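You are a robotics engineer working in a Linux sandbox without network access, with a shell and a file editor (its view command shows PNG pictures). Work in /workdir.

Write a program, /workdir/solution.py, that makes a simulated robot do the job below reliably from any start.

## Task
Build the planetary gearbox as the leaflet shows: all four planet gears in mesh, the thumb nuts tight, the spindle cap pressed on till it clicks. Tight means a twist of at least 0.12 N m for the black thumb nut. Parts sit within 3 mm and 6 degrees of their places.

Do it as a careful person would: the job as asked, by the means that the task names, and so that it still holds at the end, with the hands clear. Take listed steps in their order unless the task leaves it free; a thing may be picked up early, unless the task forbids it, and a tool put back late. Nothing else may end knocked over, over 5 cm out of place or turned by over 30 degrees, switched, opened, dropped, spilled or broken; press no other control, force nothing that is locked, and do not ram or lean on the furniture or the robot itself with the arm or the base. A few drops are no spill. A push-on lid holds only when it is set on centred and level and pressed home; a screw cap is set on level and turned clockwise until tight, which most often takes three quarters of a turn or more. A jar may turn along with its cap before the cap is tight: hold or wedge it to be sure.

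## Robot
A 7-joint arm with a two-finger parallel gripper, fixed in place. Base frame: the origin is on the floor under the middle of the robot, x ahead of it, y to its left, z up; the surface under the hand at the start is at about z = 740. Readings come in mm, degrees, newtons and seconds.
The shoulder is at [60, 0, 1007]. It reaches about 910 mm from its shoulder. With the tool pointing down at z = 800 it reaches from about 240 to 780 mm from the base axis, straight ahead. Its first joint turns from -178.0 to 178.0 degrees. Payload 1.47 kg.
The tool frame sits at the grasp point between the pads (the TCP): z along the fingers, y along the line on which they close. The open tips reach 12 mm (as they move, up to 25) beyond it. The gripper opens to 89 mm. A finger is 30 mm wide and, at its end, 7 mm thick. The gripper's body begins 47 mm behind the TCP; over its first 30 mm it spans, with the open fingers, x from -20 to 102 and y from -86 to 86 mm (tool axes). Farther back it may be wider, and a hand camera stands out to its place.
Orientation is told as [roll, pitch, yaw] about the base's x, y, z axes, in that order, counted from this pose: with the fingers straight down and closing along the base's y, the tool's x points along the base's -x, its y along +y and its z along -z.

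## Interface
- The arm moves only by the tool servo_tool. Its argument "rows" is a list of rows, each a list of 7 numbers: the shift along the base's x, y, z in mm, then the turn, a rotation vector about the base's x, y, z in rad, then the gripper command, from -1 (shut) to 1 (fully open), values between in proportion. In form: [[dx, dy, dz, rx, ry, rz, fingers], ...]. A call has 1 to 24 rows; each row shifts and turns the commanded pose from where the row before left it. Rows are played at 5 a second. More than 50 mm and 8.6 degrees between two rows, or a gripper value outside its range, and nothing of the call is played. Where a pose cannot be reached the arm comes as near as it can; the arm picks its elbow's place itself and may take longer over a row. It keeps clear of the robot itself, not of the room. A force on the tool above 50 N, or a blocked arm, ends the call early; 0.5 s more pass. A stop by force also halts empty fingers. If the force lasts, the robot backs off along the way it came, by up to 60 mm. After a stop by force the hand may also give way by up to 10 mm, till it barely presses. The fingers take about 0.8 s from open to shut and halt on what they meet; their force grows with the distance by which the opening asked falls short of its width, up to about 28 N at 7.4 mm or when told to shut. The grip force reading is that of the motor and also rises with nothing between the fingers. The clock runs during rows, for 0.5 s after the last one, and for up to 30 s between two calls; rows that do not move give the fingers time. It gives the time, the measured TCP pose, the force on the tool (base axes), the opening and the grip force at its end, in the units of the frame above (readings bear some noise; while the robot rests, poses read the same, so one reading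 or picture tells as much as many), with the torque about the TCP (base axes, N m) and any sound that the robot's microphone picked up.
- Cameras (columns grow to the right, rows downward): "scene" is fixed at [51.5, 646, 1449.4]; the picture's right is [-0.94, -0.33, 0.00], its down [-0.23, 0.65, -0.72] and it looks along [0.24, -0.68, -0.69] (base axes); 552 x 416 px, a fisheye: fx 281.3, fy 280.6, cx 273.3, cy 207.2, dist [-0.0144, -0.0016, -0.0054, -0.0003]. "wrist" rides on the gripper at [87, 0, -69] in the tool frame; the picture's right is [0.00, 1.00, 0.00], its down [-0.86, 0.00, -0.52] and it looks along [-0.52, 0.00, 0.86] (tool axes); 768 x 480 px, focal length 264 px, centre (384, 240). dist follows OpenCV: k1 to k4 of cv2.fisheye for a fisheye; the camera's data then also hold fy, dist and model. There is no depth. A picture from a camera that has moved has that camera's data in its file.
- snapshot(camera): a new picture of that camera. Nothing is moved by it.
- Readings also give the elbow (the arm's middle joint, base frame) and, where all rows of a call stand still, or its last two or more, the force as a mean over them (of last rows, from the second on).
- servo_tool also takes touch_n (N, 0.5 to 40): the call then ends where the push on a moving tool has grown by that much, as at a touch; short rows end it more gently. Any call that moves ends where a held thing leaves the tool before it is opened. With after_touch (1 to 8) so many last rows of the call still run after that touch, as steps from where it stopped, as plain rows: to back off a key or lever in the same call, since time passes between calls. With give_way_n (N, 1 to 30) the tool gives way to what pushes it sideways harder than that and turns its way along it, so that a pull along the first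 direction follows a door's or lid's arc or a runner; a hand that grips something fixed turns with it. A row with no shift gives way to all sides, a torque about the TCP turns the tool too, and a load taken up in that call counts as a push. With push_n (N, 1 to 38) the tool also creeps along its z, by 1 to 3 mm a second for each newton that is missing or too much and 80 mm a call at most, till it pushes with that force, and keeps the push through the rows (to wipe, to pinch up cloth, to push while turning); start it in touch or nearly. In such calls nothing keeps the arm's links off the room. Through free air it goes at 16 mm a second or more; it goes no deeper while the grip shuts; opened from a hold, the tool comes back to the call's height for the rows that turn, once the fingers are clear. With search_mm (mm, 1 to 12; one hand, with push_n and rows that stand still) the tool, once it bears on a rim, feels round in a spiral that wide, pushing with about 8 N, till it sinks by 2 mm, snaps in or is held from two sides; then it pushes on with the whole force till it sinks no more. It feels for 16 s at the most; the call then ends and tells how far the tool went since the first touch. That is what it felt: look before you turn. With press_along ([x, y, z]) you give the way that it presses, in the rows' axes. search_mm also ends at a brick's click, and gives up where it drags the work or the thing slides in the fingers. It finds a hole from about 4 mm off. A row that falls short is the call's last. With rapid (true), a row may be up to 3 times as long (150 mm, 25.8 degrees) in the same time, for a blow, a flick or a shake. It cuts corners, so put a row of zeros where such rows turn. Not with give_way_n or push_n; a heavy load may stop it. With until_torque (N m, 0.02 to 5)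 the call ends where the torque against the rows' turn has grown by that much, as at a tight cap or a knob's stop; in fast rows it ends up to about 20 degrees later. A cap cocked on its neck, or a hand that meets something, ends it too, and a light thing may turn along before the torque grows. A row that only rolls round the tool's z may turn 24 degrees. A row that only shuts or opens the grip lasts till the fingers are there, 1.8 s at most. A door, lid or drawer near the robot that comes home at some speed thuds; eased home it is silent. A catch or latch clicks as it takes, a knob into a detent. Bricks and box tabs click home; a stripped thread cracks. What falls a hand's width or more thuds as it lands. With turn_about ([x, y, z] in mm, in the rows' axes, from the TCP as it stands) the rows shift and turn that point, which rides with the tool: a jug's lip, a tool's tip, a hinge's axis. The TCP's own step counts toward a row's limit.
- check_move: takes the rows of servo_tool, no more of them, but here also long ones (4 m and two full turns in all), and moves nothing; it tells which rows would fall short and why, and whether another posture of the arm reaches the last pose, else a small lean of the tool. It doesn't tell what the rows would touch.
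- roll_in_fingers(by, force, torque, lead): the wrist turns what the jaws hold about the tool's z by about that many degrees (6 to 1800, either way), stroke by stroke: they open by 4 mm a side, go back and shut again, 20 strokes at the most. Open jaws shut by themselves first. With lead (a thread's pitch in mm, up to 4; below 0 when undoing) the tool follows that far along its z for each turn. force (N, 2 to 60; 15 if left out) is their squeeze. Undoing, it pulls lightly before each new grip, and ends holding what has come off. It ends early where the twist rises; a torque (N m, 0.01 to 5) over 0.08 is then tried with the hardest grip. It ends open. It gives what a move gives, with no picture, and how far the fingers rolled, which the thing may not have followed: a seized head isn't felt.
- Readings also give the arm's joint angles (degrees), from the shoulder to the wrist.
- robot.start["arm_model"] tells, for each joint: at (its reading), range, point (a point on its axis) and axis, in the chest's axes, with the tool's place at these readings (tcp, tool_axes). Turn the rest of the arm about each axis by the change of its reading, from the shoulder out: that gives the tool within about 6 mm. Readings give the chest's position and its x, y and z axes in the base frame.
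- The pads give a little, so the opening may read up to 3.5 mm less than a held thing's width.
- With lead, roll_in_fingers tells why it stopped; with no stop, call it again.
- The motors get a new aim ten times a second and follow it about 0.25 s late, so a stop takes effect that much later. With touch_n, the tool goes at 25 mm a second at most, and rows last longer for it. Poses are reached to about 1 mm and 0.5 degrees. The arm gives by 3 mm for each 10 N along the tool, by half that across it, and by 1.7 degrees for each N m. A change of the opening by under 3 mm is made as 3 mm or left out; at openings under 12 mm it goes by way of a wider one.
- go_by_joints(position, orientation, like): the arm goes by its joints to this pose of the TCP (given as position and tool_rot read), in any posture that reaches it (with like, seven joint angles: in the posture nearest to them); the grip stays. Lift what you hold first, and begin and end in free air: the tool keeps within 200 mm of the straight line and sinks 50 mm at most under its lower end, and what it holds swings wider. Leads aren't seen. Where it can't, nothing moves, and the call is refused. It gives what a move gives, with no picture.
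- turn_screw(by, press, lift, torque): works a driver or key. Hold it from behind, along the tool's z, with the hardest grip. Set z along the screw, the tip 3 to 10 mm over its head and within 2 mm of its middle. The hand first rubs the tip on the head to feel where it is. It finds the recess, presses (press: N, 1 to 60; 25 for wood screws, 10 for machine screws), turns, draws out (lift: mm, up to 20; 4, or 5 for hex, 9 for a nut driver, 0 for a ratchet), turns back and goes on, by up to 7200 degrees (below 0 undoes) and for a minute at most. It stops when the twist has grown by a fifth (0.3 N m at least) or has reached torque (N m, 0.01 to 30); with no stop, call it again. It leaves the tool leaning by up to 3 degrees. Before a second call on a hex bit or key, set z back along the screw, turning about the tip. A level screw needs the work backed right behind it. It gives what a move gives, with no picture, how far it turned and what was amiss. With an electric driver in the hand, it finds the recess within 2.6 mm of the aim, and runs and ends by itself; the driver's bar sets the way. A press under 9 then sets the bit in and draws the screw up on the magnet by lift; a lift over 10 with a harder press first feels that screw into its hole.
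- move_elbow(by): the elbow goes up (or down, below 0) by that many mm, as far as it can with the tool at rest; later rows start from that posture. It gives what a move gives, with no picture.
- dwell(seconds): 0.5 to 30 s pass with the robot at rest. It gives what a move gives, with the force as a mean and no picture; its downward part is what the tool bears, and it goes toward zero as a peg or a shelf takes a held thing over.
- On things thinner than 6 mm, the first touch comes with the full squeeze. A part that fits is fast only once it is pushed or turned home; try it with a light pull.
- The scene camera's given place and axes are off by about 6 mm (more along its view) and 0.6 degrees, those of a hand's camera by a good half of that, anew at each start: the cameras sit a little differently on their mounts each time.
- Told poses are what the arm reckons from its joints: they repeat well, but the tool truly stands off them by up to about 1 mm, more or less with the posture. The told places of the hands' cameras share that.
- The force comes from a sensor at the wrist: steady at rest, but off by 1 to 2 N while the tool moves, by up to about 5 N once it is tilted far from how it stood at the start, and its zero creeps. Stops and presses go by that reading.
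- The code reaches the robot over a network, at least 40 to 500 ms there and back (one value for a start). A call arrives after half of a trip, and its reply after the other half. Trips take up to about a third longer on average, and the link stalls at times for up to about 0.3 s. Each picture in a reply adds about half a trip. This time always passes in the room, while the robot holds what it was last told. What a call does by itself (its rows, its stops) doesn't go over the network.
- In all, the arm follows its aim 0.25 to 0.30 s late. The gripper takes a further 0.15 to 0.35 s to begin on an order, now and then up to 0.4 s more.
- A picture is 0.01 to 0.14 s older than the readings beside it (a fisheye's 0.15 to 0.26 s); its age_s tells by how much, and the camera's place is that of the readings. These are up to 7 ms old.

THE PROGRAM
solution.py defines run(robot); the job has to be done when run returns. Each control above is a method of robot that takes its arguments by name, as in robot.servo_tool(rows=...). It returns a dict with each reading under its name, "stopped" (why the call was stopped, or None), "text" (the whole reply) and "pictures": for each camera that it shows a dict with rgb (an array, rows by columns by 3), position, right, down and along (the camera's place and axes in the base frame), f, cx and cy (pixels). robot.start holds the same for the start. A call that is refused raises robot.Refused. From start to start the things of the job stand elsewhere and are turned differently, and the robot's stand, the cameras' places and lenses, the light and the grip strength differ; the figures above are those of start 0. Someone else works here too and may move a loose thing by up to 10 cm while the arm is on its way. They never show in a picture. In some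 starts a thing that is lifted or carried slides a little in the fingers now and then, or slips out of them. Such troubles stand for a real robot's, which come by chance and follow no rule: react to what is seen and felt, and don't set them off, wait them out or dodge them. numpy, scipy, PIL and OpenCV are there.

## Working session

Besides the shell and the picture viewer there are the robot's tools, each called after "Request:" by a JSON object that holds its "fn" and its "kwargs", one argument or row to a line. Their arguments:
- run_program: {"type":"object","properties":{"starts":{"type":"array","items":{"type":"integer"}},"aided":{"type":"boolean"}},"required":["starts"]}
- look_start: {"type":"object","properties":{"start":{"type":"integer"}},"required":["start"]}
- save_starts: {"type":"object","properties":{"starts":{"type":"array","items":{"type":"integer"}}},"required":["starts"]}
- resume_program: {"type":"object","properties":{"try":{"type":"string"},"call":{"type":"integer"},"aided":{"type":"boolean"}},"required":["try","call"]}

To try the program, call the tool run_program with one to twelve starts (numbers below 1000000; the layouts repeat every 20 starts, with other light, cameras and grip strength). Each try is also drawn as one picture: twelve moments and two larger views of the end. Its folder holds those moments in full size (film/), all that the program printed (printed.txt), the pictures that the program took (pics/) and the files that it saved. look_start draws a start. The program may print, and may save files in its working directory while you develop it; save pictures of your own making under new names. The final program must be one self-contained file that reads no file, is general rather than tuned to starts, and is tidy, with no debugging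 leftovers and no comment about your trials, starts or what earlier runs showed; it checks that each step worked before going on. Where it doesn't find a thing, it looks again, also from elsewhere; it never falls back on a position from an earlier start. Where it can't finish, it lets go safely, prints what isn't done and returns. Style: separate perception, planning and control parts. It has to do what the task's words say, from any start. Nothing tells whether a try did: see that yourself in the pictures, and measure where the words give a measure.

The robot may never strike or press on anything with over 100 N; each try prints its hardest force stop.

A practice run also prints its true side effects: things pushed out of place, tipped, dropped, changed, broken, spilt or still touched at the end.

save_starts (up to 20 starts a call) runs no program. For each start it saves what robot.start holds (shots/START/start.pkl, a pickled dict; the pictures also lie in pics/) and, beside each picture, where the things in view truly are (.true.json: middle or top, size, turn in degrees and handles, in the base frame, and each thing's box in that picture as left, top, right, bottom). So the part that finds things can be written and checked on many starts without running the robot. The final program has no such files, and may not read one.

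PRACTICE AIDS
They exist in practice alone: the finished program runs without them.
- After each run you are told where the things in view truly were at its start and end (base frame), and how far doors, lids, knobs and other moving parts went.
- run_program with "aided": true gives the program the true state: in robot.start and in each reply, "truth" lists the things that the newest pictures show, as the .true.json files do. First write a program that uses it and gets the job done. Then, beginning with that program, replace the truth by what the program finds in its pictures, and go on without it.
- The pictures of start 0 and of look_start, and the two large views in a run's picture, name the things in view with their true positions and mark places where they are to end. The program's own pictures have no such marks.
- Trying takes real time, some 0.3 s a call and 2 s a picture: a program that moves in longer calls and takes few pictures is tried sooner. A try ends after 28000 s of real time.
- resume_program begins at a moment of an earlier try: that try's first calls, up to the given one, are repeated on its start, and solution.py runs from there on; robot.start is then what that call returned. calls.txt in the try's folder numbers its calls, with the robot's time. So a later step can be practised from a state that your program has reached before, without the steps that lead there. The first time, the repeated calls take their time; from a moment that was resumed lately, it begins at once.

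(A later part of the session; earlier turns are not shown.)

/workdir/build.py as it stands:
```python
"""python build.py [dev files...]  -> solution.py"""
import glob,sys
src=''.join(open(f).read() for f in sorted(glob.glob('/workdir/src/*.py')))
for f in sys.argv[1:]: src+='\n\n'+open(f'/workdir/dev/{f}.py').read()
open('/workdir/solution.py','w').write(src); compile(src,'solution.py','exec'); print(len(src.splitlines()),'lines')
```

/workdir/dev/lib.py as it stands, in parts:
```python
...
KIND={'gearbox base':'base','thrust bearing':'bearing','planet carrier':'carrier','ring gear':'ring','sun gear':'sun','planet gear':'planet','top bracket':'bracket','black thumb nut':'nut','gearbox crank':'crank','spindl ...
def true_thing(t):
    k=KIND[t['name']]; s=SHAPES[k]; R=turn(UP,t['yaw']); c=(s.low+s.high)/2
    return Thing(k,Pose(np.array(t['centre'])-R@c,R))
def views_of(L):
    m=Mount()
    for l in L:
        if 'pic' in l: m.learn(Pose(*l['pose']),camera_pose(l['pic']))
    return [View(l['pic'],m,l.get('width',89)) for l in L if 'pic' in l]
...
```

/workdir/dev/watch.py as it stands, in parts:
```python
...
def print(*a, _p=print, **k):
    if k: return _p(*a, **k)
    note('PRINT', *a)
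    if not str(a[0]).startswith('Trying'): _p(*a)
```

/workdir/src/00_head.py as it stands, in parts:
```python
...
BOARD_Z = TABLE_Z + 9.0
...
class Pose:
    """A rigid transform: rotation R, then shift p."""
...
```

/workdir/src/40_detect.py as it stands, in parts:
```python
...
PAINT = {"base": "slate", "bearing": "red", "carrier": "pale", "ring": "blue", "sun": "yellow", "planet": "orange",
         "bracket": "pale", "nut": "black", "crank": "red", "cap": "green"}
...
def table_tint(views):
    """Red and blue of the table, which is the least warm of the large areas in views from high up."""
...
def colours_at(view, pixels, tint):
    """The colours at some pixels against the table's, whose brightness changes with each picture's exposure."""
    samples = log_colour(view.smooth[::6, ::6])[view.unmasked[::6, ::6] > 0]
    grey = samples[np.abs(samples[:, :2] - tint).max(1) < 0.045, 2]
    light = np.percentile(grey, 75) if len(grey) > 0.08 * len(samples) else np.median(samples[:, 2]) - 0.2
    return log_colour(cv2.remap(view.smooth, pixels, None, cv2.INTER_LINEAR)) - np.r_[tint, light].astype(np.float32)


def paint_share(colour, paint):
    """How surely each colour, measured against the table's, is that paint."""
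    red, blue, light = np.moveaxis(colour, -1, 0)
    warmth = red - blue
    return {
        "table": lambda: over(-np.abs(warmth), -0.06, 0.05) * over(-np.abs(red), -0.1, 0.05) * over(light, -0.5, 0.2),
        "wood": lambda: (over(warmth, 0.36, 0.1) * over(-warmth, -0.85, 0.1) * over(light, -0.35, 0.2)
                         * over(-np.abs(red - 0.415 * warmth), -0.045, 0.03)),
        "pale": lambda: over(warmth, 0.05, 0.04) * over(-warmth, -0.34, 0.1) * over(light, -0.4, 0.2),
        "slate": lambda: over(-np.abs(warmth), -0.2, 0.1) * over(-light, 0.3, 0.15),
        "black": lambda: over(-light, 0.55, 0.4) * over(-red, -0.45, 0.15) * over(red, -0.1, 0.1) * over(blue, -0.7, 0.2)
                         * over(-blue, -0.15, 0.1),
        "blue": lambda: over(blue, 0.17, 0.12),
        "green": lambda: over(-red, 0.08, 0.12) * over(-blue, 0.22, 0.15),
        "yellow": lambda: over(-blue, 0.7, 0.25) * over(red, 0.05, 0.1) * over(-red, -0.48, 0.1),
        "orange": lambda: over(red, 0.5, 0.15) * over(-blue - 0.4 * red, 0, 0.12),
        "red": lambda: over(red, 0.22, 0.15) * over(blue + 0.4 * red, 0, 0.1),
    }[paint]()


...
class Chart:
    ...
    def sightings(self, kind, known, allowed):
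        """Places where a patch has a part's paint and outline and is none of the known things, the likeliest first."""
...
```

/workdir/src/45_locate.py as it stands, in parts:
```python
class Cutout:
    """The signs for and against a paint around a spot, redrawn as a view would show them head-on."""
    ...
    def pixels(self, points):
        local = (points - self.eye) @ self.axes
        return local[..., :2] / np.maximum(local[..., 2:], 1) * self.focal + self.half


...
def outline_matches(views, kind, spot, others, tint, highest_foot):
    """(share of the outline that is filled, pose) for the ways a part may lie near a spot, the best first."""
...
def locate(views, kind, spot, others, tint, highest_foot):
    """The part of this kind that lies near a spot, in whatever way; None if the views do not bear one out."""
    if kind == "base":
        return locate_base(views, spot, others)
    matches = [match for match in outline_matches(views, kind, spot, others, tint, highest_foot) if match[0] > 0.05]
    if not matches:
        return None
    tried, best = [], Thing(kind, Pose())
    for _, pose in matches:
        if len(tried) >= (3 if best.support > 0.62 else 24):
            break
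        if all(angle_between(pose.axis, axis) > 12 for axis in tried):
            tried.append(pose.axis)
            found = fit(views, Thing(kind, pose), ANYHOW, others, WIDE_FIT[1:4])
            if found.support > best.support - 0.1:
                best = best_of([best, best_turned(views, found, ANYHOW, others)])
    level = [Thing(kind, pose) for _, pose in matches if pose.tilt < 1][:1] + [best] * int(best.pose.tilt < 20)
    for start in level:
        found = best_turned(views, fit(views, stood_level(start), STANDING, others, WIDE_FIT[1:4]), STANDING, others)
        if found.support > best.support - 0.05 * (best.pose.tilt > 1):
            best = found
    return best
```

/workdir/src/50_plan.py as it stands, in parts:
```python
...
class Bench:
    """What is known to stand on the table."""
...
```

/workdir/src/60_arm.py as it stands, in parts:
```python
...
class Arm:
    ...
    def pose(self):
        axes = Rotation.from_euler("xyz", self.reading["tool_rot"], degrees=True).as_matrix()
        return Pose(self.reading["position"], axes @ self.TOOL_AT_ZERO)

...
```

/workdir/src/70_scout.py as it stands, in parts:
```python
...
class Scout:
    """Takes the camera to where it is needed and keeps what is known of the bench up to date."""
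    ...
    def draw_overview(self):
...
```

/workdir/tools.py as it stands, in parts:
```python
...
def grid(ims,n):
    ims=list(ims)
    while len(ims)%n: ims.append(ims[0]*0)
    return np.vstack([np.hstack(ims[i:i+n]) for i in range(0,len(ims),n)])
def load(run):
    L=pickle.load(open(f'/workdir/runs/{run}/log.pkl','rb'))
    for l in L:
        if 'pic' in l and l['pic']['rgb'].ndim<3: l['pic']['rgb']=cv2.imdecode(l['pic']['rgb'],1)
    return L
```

Request:
{"fn": "run_program", "kwargs": {
  "starts": [27],
  "aided": true
}}

```text
start 27: the program ran to its end; ended at 201 s after 104 calls; force stops 0; side effects: none; picture: runs/012_start27/film.png
truly, at the start (base frame, mm): gearbox base middle [406.0, -99.0, 778.0], turned 84.0 degrees; thrust bearing middle [342.0, 50.0, 759.0], turned -86.0 degrees; planet carrier middle [483.0, 24.0, 760.0], turned 76.0 degrees; ring gear middle [519.0, 262.0, 766.0], turned -162.0 degrees; sun gear middle [320.0, 104.0, 770.0], turned -67.0 degrees; planet gear middle [347.0, 280.0, 757.0], turned 82.0 degrees; planet gear middle [313.0, 159.0, 760.0], turned -116.0 degrees; planet gear middle [298.0, -224.0, 752.0], turned 96.0 degrees; planet gear middle [355.0, -276.0, 760.0], turned 151.0 degrees; top bracket middle [489.0, -381.0, 753.0], turned -90.0 degrees; gearbox crank middle [485.0, -257.0, 765.0], turned 121.0 degrees; black thumb nut middle [414.0, -209.0, 756.0], turned -127.0 degrees; black thumb nut middle [323.0, -420.0, 751.0], turned -41.0 degrees; black thumb nut middle [362.0, -365.0, 756.0], turned 85.0 degrees; spindle cap middle [391.0, -422.0, 756.0], turned -27.0 degrees; gear board middle [415.0, 151.0, 750.0], turned -86.0 degrees
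truly, at the end (base frame, mm): gearbox base middle [406.0, -99.0, 778.0], turned 84.0 degrees; thrust bearing middle [342.0, 50.0, 759.0], turned -86.0 degrees; planet carrier middle [548.0, -50.0, 752.0], turned 92.0 degrees; ring gear middle [519.0, 262.0, 766.0], turned -162.0 degrees; sun gear middle [320.0, 104.0, 770.0], turned -67.0 degrees; planet gear middle [347.0, 280.0, 757.0], turned 82.0 degrees; planet gear middle [313.0, 159.0, 760.0], turned -116.0 degrees; planet gear middle [298.0, -224.0, 752.0], turned 96.0 degrees; planet gear middle [355.0, -276.0, 760.0], turned 151.0 degrees; top bracket middle [489.0, -381.0, 753.0], turned -90.0 degrees; gearbox crank middle [485.0, -257.0, 765.0], turned 121.0 degrees; black thumb nut middle [414.0, -209.0, 756.0], turned -127.0 degrees; black thumb nut middle [323.0, -420.0, 751.0], turned -41.0 degrees; black thumb nut middle [362.0, -365.0, 756.0], turned 85.0 degrees; spindle cap middle [391.0, -422.0, 756.0], turned -27.0 degrees; gearbox leaflet middle [710.0, -83.0, 873.0], turned -87.0 degrees
DEFEAT a bracket is nowhere to be seen
```

```bash
cd /workdir && grep "==\|>>\|!!\|PRINT\|Error\|File" runs/012_start27/log.txt | cut -c1-220 | head -50; ls runs/012_start27 runs/012_start27/pics | head -20
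```

```text
[12s #8] == draw_overview ()  ([[443.0, -324.0], [413.0, 156.0]], 24) cpu0.2
[12s #8] >> find (base)
[20s #12] == inspect (base, [408.13 -98.  ]) -> <base p[409.66 -96.8  744.11] yaw83.5 tilt0.4 s0.65>  cpu2.1
[20s #12] == find  -> <base p[409.66 -96.8  744.11] yaw83.5 tilt0.4 s0.65>  cpu2.3
[40s #22] == draw_overview ()  ([[439.0, -327.0], [415.0, 150.0]], 26) cpu0.1
[40s #22] == find_base ()  (<base p[405.77 -99.58 740.  ] yaw84.3 tilt0.0 s0.69>, array([2.67, 0.5 , 5.7 ]), array([ 0.01,  0.47, -0.44])) cpu3.6
[40s #22] >> find (bracket)
[52s #27] == inspect (bracket, [ 473.22 -382.  ]) -> None  cpu0.2
[58s #31] == inspect (bracket, [483.22  28.  ]) -> None  cpu0.2
[69s #39] == inspect (bracket, [ 438.43 -318.33]) -> None  cpu0.2
[78s #45] == inspect (bracket, [469.93  25.17]) -> None  cpu0.2
[86s #51] == inspect (bracket, [552.43 -51.33]) -> None  cpu0.2
[91s #55] == inspect (bracket, [ 609.43 -178.83]) -> None  cpu0.5
[104s #63] == inspect (bracket, [556.93 -69.33]) -> None  cpu0.2
[112s #69] == inspect (bracket, [615.43 113.67]) -> None  cpu0.6
[144s #83] == inspect (bracket, [ 664.93 -307.83]) -> None  cpu0.3
[196s #101] PRINT DEFEAT a bracket is nowhere to be seen
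runs/012_start27:
calls.txt
film
film.png
log.pkl
log.txt
pics
printed.txt
solution.py

runs/012_start27/pics:
000_scene.json
000_scene.png
000_wrist.json
000_wrist.png
002_wrist.json
002_wrist.png
005_wrist.json
005_wrist.png
007_wrist.json
```

View /workdir/runs/012_start27/film.png

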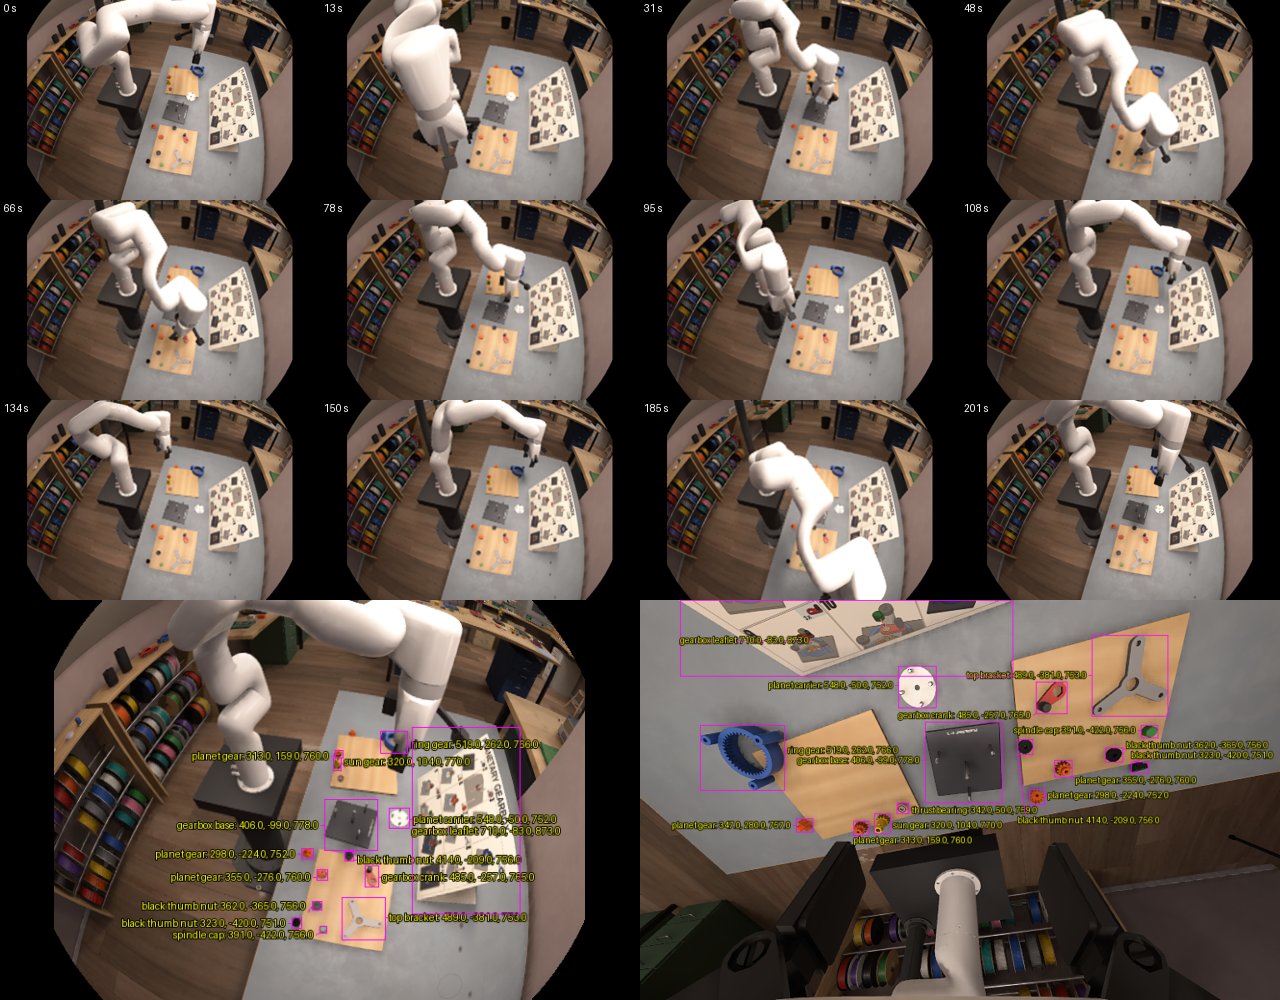

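```bash
cd /workdir && cat tools.py | head -40; cat > tmp/t10.py <<'E'
exec(open('/workdir/dev/lib.py').read())
L=load('012_start27'); V=views_of(L); tint=table_tint(V[:4]); print(tint)
m=V[0].mount; m.error=Pose([2.67,0.5,5.7],Rotation.from_rotvec(np.radians([0.01,0.47,-0.44])).as_matrix())
T={t['name']:t for l in L[:12] for t in l['truth']}
b=true_thing(T['top bracket']); ims=[]
for i in (3,11,12):
    v=V[i]; px=v.pixels(b.pose([[0,30,7.5],[-26,-15,7.5],[26,-15,7.5],[0,13,7.5],[40,30,0],[-40,30,0]]))[None].astype(np.float32)
    print(i,colours_at(v,px,tint)[0].round(2).tolist())
    ims.append(cv2.resize(v.rgb[:,:,::-1],(512,320)))
cv2.imwrite('tmp/a.png',np.hstack(ims))
E
python tmp/t10.py
```

```text
import numpy as np, cv2, pickle
def proj(pic,P):
    d=np.asarray(P,float)-pic['position']
    z=d@pic['along']
    return np.stack([pic['cx']+pic['f']*(d@pic['right'])/z, pic['cy']+pic['f']*(d@pic['down'])/z],-1)
def virt(pic,c,half,n=380):
    """virtual camera looking at c, up = world z"""
    c=np.asarray(c,float); a=c-pic['position']; D=np.linalg.norm(a); a/=D
    r=np.cross(a,[0,0,1]); 
    if np.linalg.norm(r)<0.25: r=-pic['right']+a*(a@pic['right'])
    r/=np.linalg.norm(r); d=np.cross(a,r)
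    u=np.linspace(-half,half,n); U,V=np.meshgrid(u,u)
    P=c+U[...,None]*r+V[...,None]*d
    q=proj(pic,P).astype(np.float32)-0.5
    return cv2.remap(np.ascontiguousarray(pic['rgb'][:,:,::-1]),q[...,0],q[...,1],cv2.INTER_CUBIC)
def gam(im,g=0.7):
    return (255*(im/255.)**g).astype(np.uint8)
def grid(ims,n):
    ims=list(ims)
    while len(ims)%n: ims.append(ims[0]*0)
    return np.vstack([np.hstack(ims[i:i+n]) for i in range(0,len(ims),n)])
def load(run):
    L=pickle.load(open(f'/workdir/runs/{run}/log.pkl','rb'))
    for l in L:
        if 'pic' in l and l['pic']['rgb'].ndim<3: l['pic']['rgb']=cv2.imdecode(l['pic']['rgb'],1)
    return L
[ 0.17 -0.07]
3 [[0.05999999865889549, -0.03999999910593033, 0.10000000149011612], [0.05999999865889549, -0.029999999329447746, 0.17000000178813934], [0.05999999865889549, -0.03999999910593033, 0.14000000059604645], [0.07999999821186066, -0.03999999910593033, 0.10999999940395355], [0.20000000298023224, -0.28999999165534973, 0.2199999988079071], [0.20000000298023224, -0.3100000023841858, 0.23999999463558197]]
11 [[0.05000000074505806, -0.05000000074505806, -0.3100000023841858], [0.05999999865889549, -0.05000000074505806, -0.5600000023841858], [0.05999999865889549, -0.029999999329447746, -0.4099999964237213], [0.09000000357627869, -0.019999999552965164, -0.4399999976158142], [0.23000000417232513, -0.3199999928474426, -0.05000000074505806], [0.25999999046325684, -0.3700000047683716, -0.4399999976158142]]
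12 [[0.05000000074505806, -0.03999999910593033, 0.10999999940395355], [0.05000000074505806, -0.03999999910593033, 0.019999999552965164], [0.05000000074505806, -0.019999999552965164, 0.07999999821186066], [0.05000000074505806, -0.03999999910593033, 0.10000000149011612], [0.20000000298023224, -0.27000001072883606, 0.20000000298023224], [0.2199999988079071, -0.3199999928474426, 0.18000000715255737]]
```

View /workdir/tmp/a.png

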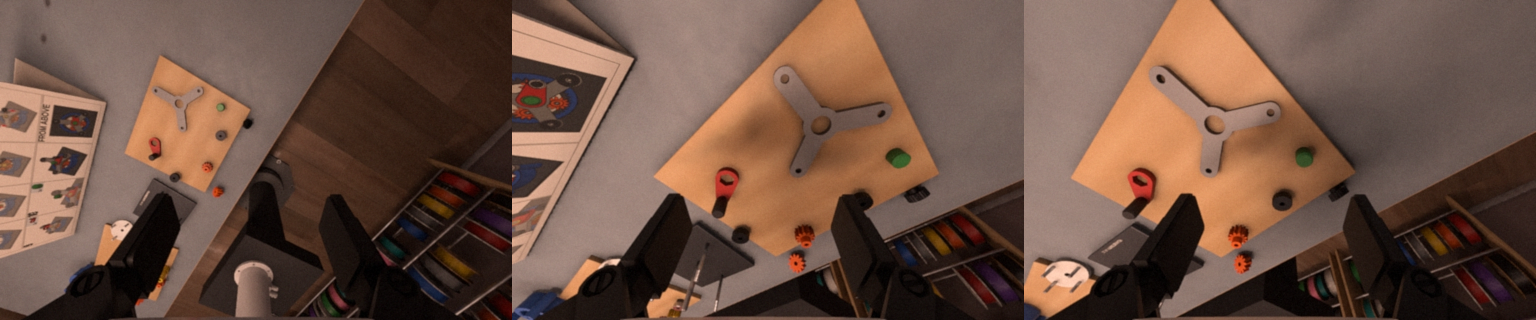

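```bash
cd /workdir && cat >> tmp/t10.py <<'E'
M=outline_matches(V[11:13],'bracket',np.array([473.,-382]),[],tint,BOARD_Z+9); print([(round(float(a),2),p.p.round(0),round(p.yaw)) for a,p in M[:3]])
C=[Cutout(v,np.array([473.,-382,753]),110,1,'pale',tint,[]) for v in V[11:13]]
cv2.imwrite('tmp/a.png',np.hstack([(c.signs*127+128).astype(np.uint8) for c in C]))
E
python tmp/t10.py | tail -1
```

```text
[(0.05, array([ 475., -384.,  752.]), 32), (0.05, array([ 474., -381.,  752.]), 32), (0.05, array([ 476., -382.,  754.]), 32)]
```

View /workdir/tmp/a.png

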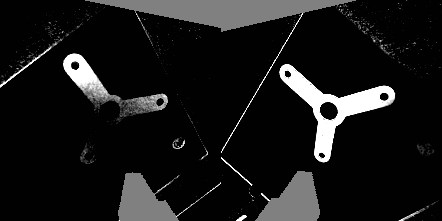

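```bash
cd /workdir && sed -i 's/over(-warmth, -0.34, 0.1) \* over(light, -0.4, 0.2)/over(-warmth, -0.34, 0.1) * over(light, -0.65, 0.2)/' src/40_detect.py && sed -i 's/if match\[0\] > 0.05\]/if match[0] > -0.4]/' src/45_locate.py && cat > tmp/t11.py <<'E'
exec(open('/workdir/dev/lib.py').read())
L=load('012_start27'); V=views_of(L); tint=table_tint(V[:4])
m=V[0].mount; m.error=Pose([2.67,0.5,5.7],Rotation.from_rotvec(np.radians([0.01,0.47,-0.44])).as_matrix())
r=locate(V[11:13],'bracket',np.array([473.,-382]),[],tint,BOARD_Z+9); print(r.pose.p,r.pose.yaw,r.support)
bench=Bench(); sc=Scout(None,None,bench); sc.overviews=V[:4]; sc.draw_overview()
T={(t['name'],tuple(t['centre'])):t for l in L[:4] for t in l['truth'] if t['name'] in KIND}
ch=sc.overview; allowed=np.ones(ch.grid.shape[:2])
for k in PAINT:
    s=ch.sightings(k,[],allowed); tr=[t['centre'][:2] for t in T.values() if KIND[t['name']]==k]
    print(k,[int(min(np.linalg.norm(x-c) for c in tr)) for x in s[:6]])
E
python tmp/t11.py; python build.py exp5 watch trace
```

```text
[ 474.6  -381.43  748.89] 30.313464274026636 0.6887939418512917
base [5, 475, 326, 314]
bearing [0, 333, 349, 112, 236, 273]
carrier [0, 406, 165, 344, 306]
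ring [8]
sun [1]
planet [1, 1, 3, 2]
bracket [15, 405, 170, 505, 318, 254]
nut [1, 1, 2, 177, 87, 66]
crank [12, 353, 187, 310]
cap [2]
1980 lines
```

Request:
{"fn": "run_program", "kwargs": {
  "starts": [27],
  "aided": true
}}

```text
start 27: the program ran to its end; ended at 311 s after 157 calls; force stops 0; side effects: none; picture: runs/013_start27/film.png
truly, at the start (base frame, mm): gearbox base middle [406.0, -99.0, 778.0], turned 84.0 degrees; thrust bearing middle [342.0, 50.0, 759.0], turned -86.0 degrees; planet carrier middle [483.0, 24.0, 760.0], turned 76.0 degrees; ring gear middle [519.0, 262.0, 766.0], turned -162.0 degrees; sun gear middle [320.0, 104.0, 770.0], turned -67.0 degrees; planet gear middle [347.0, 280.0, 757.0], turned 82.0 degrees; planet gear middle [313.0, 159.0, 760.0], turned -116.0 degrees; planet gear middle [298.0, -224.0, 752.0], turned 96.0 degrees; planet gear middle [355.0, -276.0, 760.0], turned 151.0 degrees; top bracket middle [489.0, -381.0, 753.0], turned -90.0 degrees; gearbox crank middle [485.0, -257.0, 765.0], turned 121.0 degrees; black thumb nut middle [414.0, -209.0, 756.0], turned -127.0 degrees; black thumb nut middle [323.0, -420.0, 751.0], turned -41.0 degrees; black thumb nut middle [362.0, -365.0, 756.0], turned 85.0 degrees; spindle cap middle [391.0, -422.0, 756.0], turned -27.0 degrees; gear board middle [415.0, 151.0, 750.0], turned -86.0 degrees
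truly, at the end (base frame, mm): gearbox base middle [406.0, -99.0, 778.0], turned 84.0 degrees; thrust bearing middle [342.0, 50.0, 759.0], turned -86.0 degrees; planet carrier middle [414.0, 176.0, 761.0], turned 29.0 degrees; ring gear middle [519.0, 262.0, 766.0], turned -162.0 degrees; sun gear middle [320.0, 104.0, 770.0], turned -67.0 degrees; planet gear middle [420.0, 76.0, 760.0], turned 60.0 degrees; planet gear middle [313.0, 159.0, 760.0], turned -116.0 degrees; planet gear middle [401.0, -281.0, 760.0], turned -89.0 degrees; planet gear middle [355.0, -276.0, 760.0], turned 151.0 degrees; top bracket middle [489.0, -381.0, 753.0], turned -90.0 degrees; gearbox crank middle [485.0, -257.0, 765.0], turned 121.0 degrees; black thumb nut middle [414.0, -209.0, 756.0], turned -127.0 degrees; black thumb nut middle [483.0, 130.0, 756.0], turned 3.0 degrees; black thumb nut middle [362.0, -365.0, 756.0], turned 85.0 degrees; spindle cap middle [391.0, -422.0, 756.0], turned -27.0 degrees; gearbox leaflet middle [710.0, -83.0, 873.0], turned -87.0 degrees
tilts [1, 0, 0, 0, 0, 6, 0, 0, 0, 0, 0, 0, 0, 0]
```

```bash
cd /workdir && grep "==\|>>\|!!\|PRINT\|Error\|File" runs/013_start27/log.txt | grep -v "== find \|>> find" | cut -c1-200
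```

```text
[12s #8] == draw_overview ()  ([[443.0, -324.0], [413.0, 156.0]], 25) cpu0.3
[20s #12] == inspect (base, [408.13 -98.  ]) -> <base p[409.75 -96.83 744.15] yaw83.5 tilt0.4 s0.65>  cpu2.5
[42s #22] == draw_overview ()  ([[439.0, -326.0], [414.0, 150.0]], 23) cpu0.2
[42s #22] == find_base ()  (<base p[405.73 -99.53 740.  ] yaw84.1 tilt0.0 s0.69>, array([2.82, 0.43, 6.06]), array([-0.01,  0.4 , -0.3 ])) cpu4.6
[53s #27] == inspect (bracket, [ 472.96 -382.  ]) -> <bracket p[ 474.83 -381.7   748.96] yaw30.2 tilt0.6 s0.69>  cpu0.7
[60s #31] == inspect (crank, [ 490.96 -268.  ]) -> <crank p[ 491.66 -267.66  748.99] yaw121.4 tilt0.2 s0.69>  cpu1.2
[66s #35] == inspect (cap, [ 388.96 -422.  ]) -> <cap p[ 391.18 -421.86  749.59] yaw1.8 tilt0.2 s0.68>  cpu1.1
[73s #39] == inspect (nut, [ 412.96 -208.  ]) -> <nut p[ 414.38 -209.06  748.97] yaw19.9 tilt0.0 s0.68>  cpu0.6
[86s #47] == inspect (nut, [ 320.96 -420.  ]) -> <nut p[ 328.11 -419.67  746.62] yaw-2.0 tilt50.4 s0.62>  cpu1.9
[93s #51] == inspect (nut, [ 358.96 -366.  ]) -> <nut p[ 361.86 -364.95  749.05] yaw1.6 tilt0.1 s0.69>  cpu0.9
[100s #55] == inspect (carrier, [482.96  24.  ]) -> <carrier p[482.39  27.1  748.  ] yaw76.4 tilt15.1 s0.69>  cpu1.5
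[106s #59] == inspect (ring, [516.96 268.  ]) -> <ring p[515.43 268.12 747.25] yaw77.6 tilt6.3 s0.70>  cpu1.0
[113s #63] == inspect (sun, [320.96 104.  ]) -> <sun p[320.19 103.46 749.49] yaw52.8 tilt0.4 s0.68>  cpu1.6
[120s #67] == inspect (planet, [310.96 158.  ]) -> <planet p[312.81 159.3  749.62] yaw3.6 tilt0.3 s0.67>  cpu1.1
[128s #71] == inspect (planet, [ 300.96 -224.  ]) -> <planet p[ 307.71 -224.51  759.42] yaw-19.0 tilt126.0 s0.64>  cpu0.9
[134s #75] == inspect (planet, [ 352.96 -276.  ]) -> <planet p[ 354.57 -275.73  749.14] yaw1.0 tilt0.2 s0.64>  cpu1.0
[142s #79] == inspect (planet, [346.96 278.  ]) -> <planet p[347.14 274.45 748.  ] yaw-6.0 tilt31.5 s0.61>  cpu2.4
[150s #83] == inspect (bearing, [340.96  50.  ]) -> <bearing p[342.41  50.1  756.26] yaw1.0 tilt0.1 s0.73>  cpu0.5
[150s #83] == plan <nut p[ 328.11 -419.67  746.62] yaw-2.0 tilt50.4 s0.62> <grip w24 c0.8 lean0 p[ 5.   0.  32.6]> True
[158s #85] == seen nut [ 0.3 -0.1 -0.6] [-0.1 -1.  -0.1] s0.66
[165s #90] == check_held   p[-5.9 -0.1 34. ] axis[ 0.1 -0.1] yaw-0.1 s0.57 cpu0.0
[165s #90] >> set_down ()
[187s #101] == inspect (nut, [482.18 129.85]) -> <nut p[482.71 129.97 748.23] yaw-7.6 tilt0.1 s0.70>  cpu0.6
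[187s #101] == plan <carrier p[482.39  27.1  748.  ] yaw76.4 tilt15.1 s0.69> <grip w60 c2.0 lean6 p[ 2.1 -0.6 23.2]> True
[195s #103] == seen carrier [ 0.1  0.1 -0.5] [ 0.  -0.8 -0.2] s0.66
[203s #108] == check_held   p[-0.4 -0.2 23.3] axis[-6.3  0.7] yaw-15.4 s0.59 cpu0.1
[203s #108] >> set_down ()
[221s #118] == inspect (carrier, [413.54 176.6 ]) -> <carrier p[413.81 176.06 748.34] yaw119.1 tilt0.2 s0.75>  cpu1.6
[221s #118] == plan <planet p[ 307.71 -224.51  759.42] yaw-19.0 tilt126.0 s0.64> <grip w28 c1.0 lean95 p[18.2  5.1  5.3]> False
[235s #121] == seen planet [-0.6  0.2 -0.6] [-0.3 -0.4  0.4] s0.59
[244s #126] == check_held   p[-8.4 -0.1 18.5] axis[57.  0.] yaw-70.5 s0.60 cpu0.1
[244s #126] >> set_down ()
[271s #137] == inspect (planet, [ 399.76 -281.  ]) -> <planet p[ 401.12 -280.67  748.75] yaw0.7 tilt0.2 s0.65>  cpu1.2
[271s #137] == plan <planet p[347.14 274.45 748.  ] yaw-6.0 tilt31.5 s0.61> <grip w14 c0.0 lean0 p[ 0.   0.  40.1]> True
[278s #139] == seen planet [ 0.3 -0.3 -1. ] [-0.4  0.1 -0.2] s0.62
[286s #144] == check_held   p[-0.5  0.  40.7] axis[-0.7 -0.4] yaw45.5 s0.56 cpu0.1
[286s #144] >> set_down ()
[303s #154] == inspect (planet, [419.57  74.64]) -> <planet p[420.05  75.48 748.37] yaw0.0 tilt0.3 s0.68>  cpu1.1
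[303s #154] PRINT tilts [1, 0, 0, 0, 0, 6, 0, 0, 0, 0, 0, 0, 0, 0]
```

```bash
cd /workdir && python build.py watch trace
```

```text
1959 lines
```

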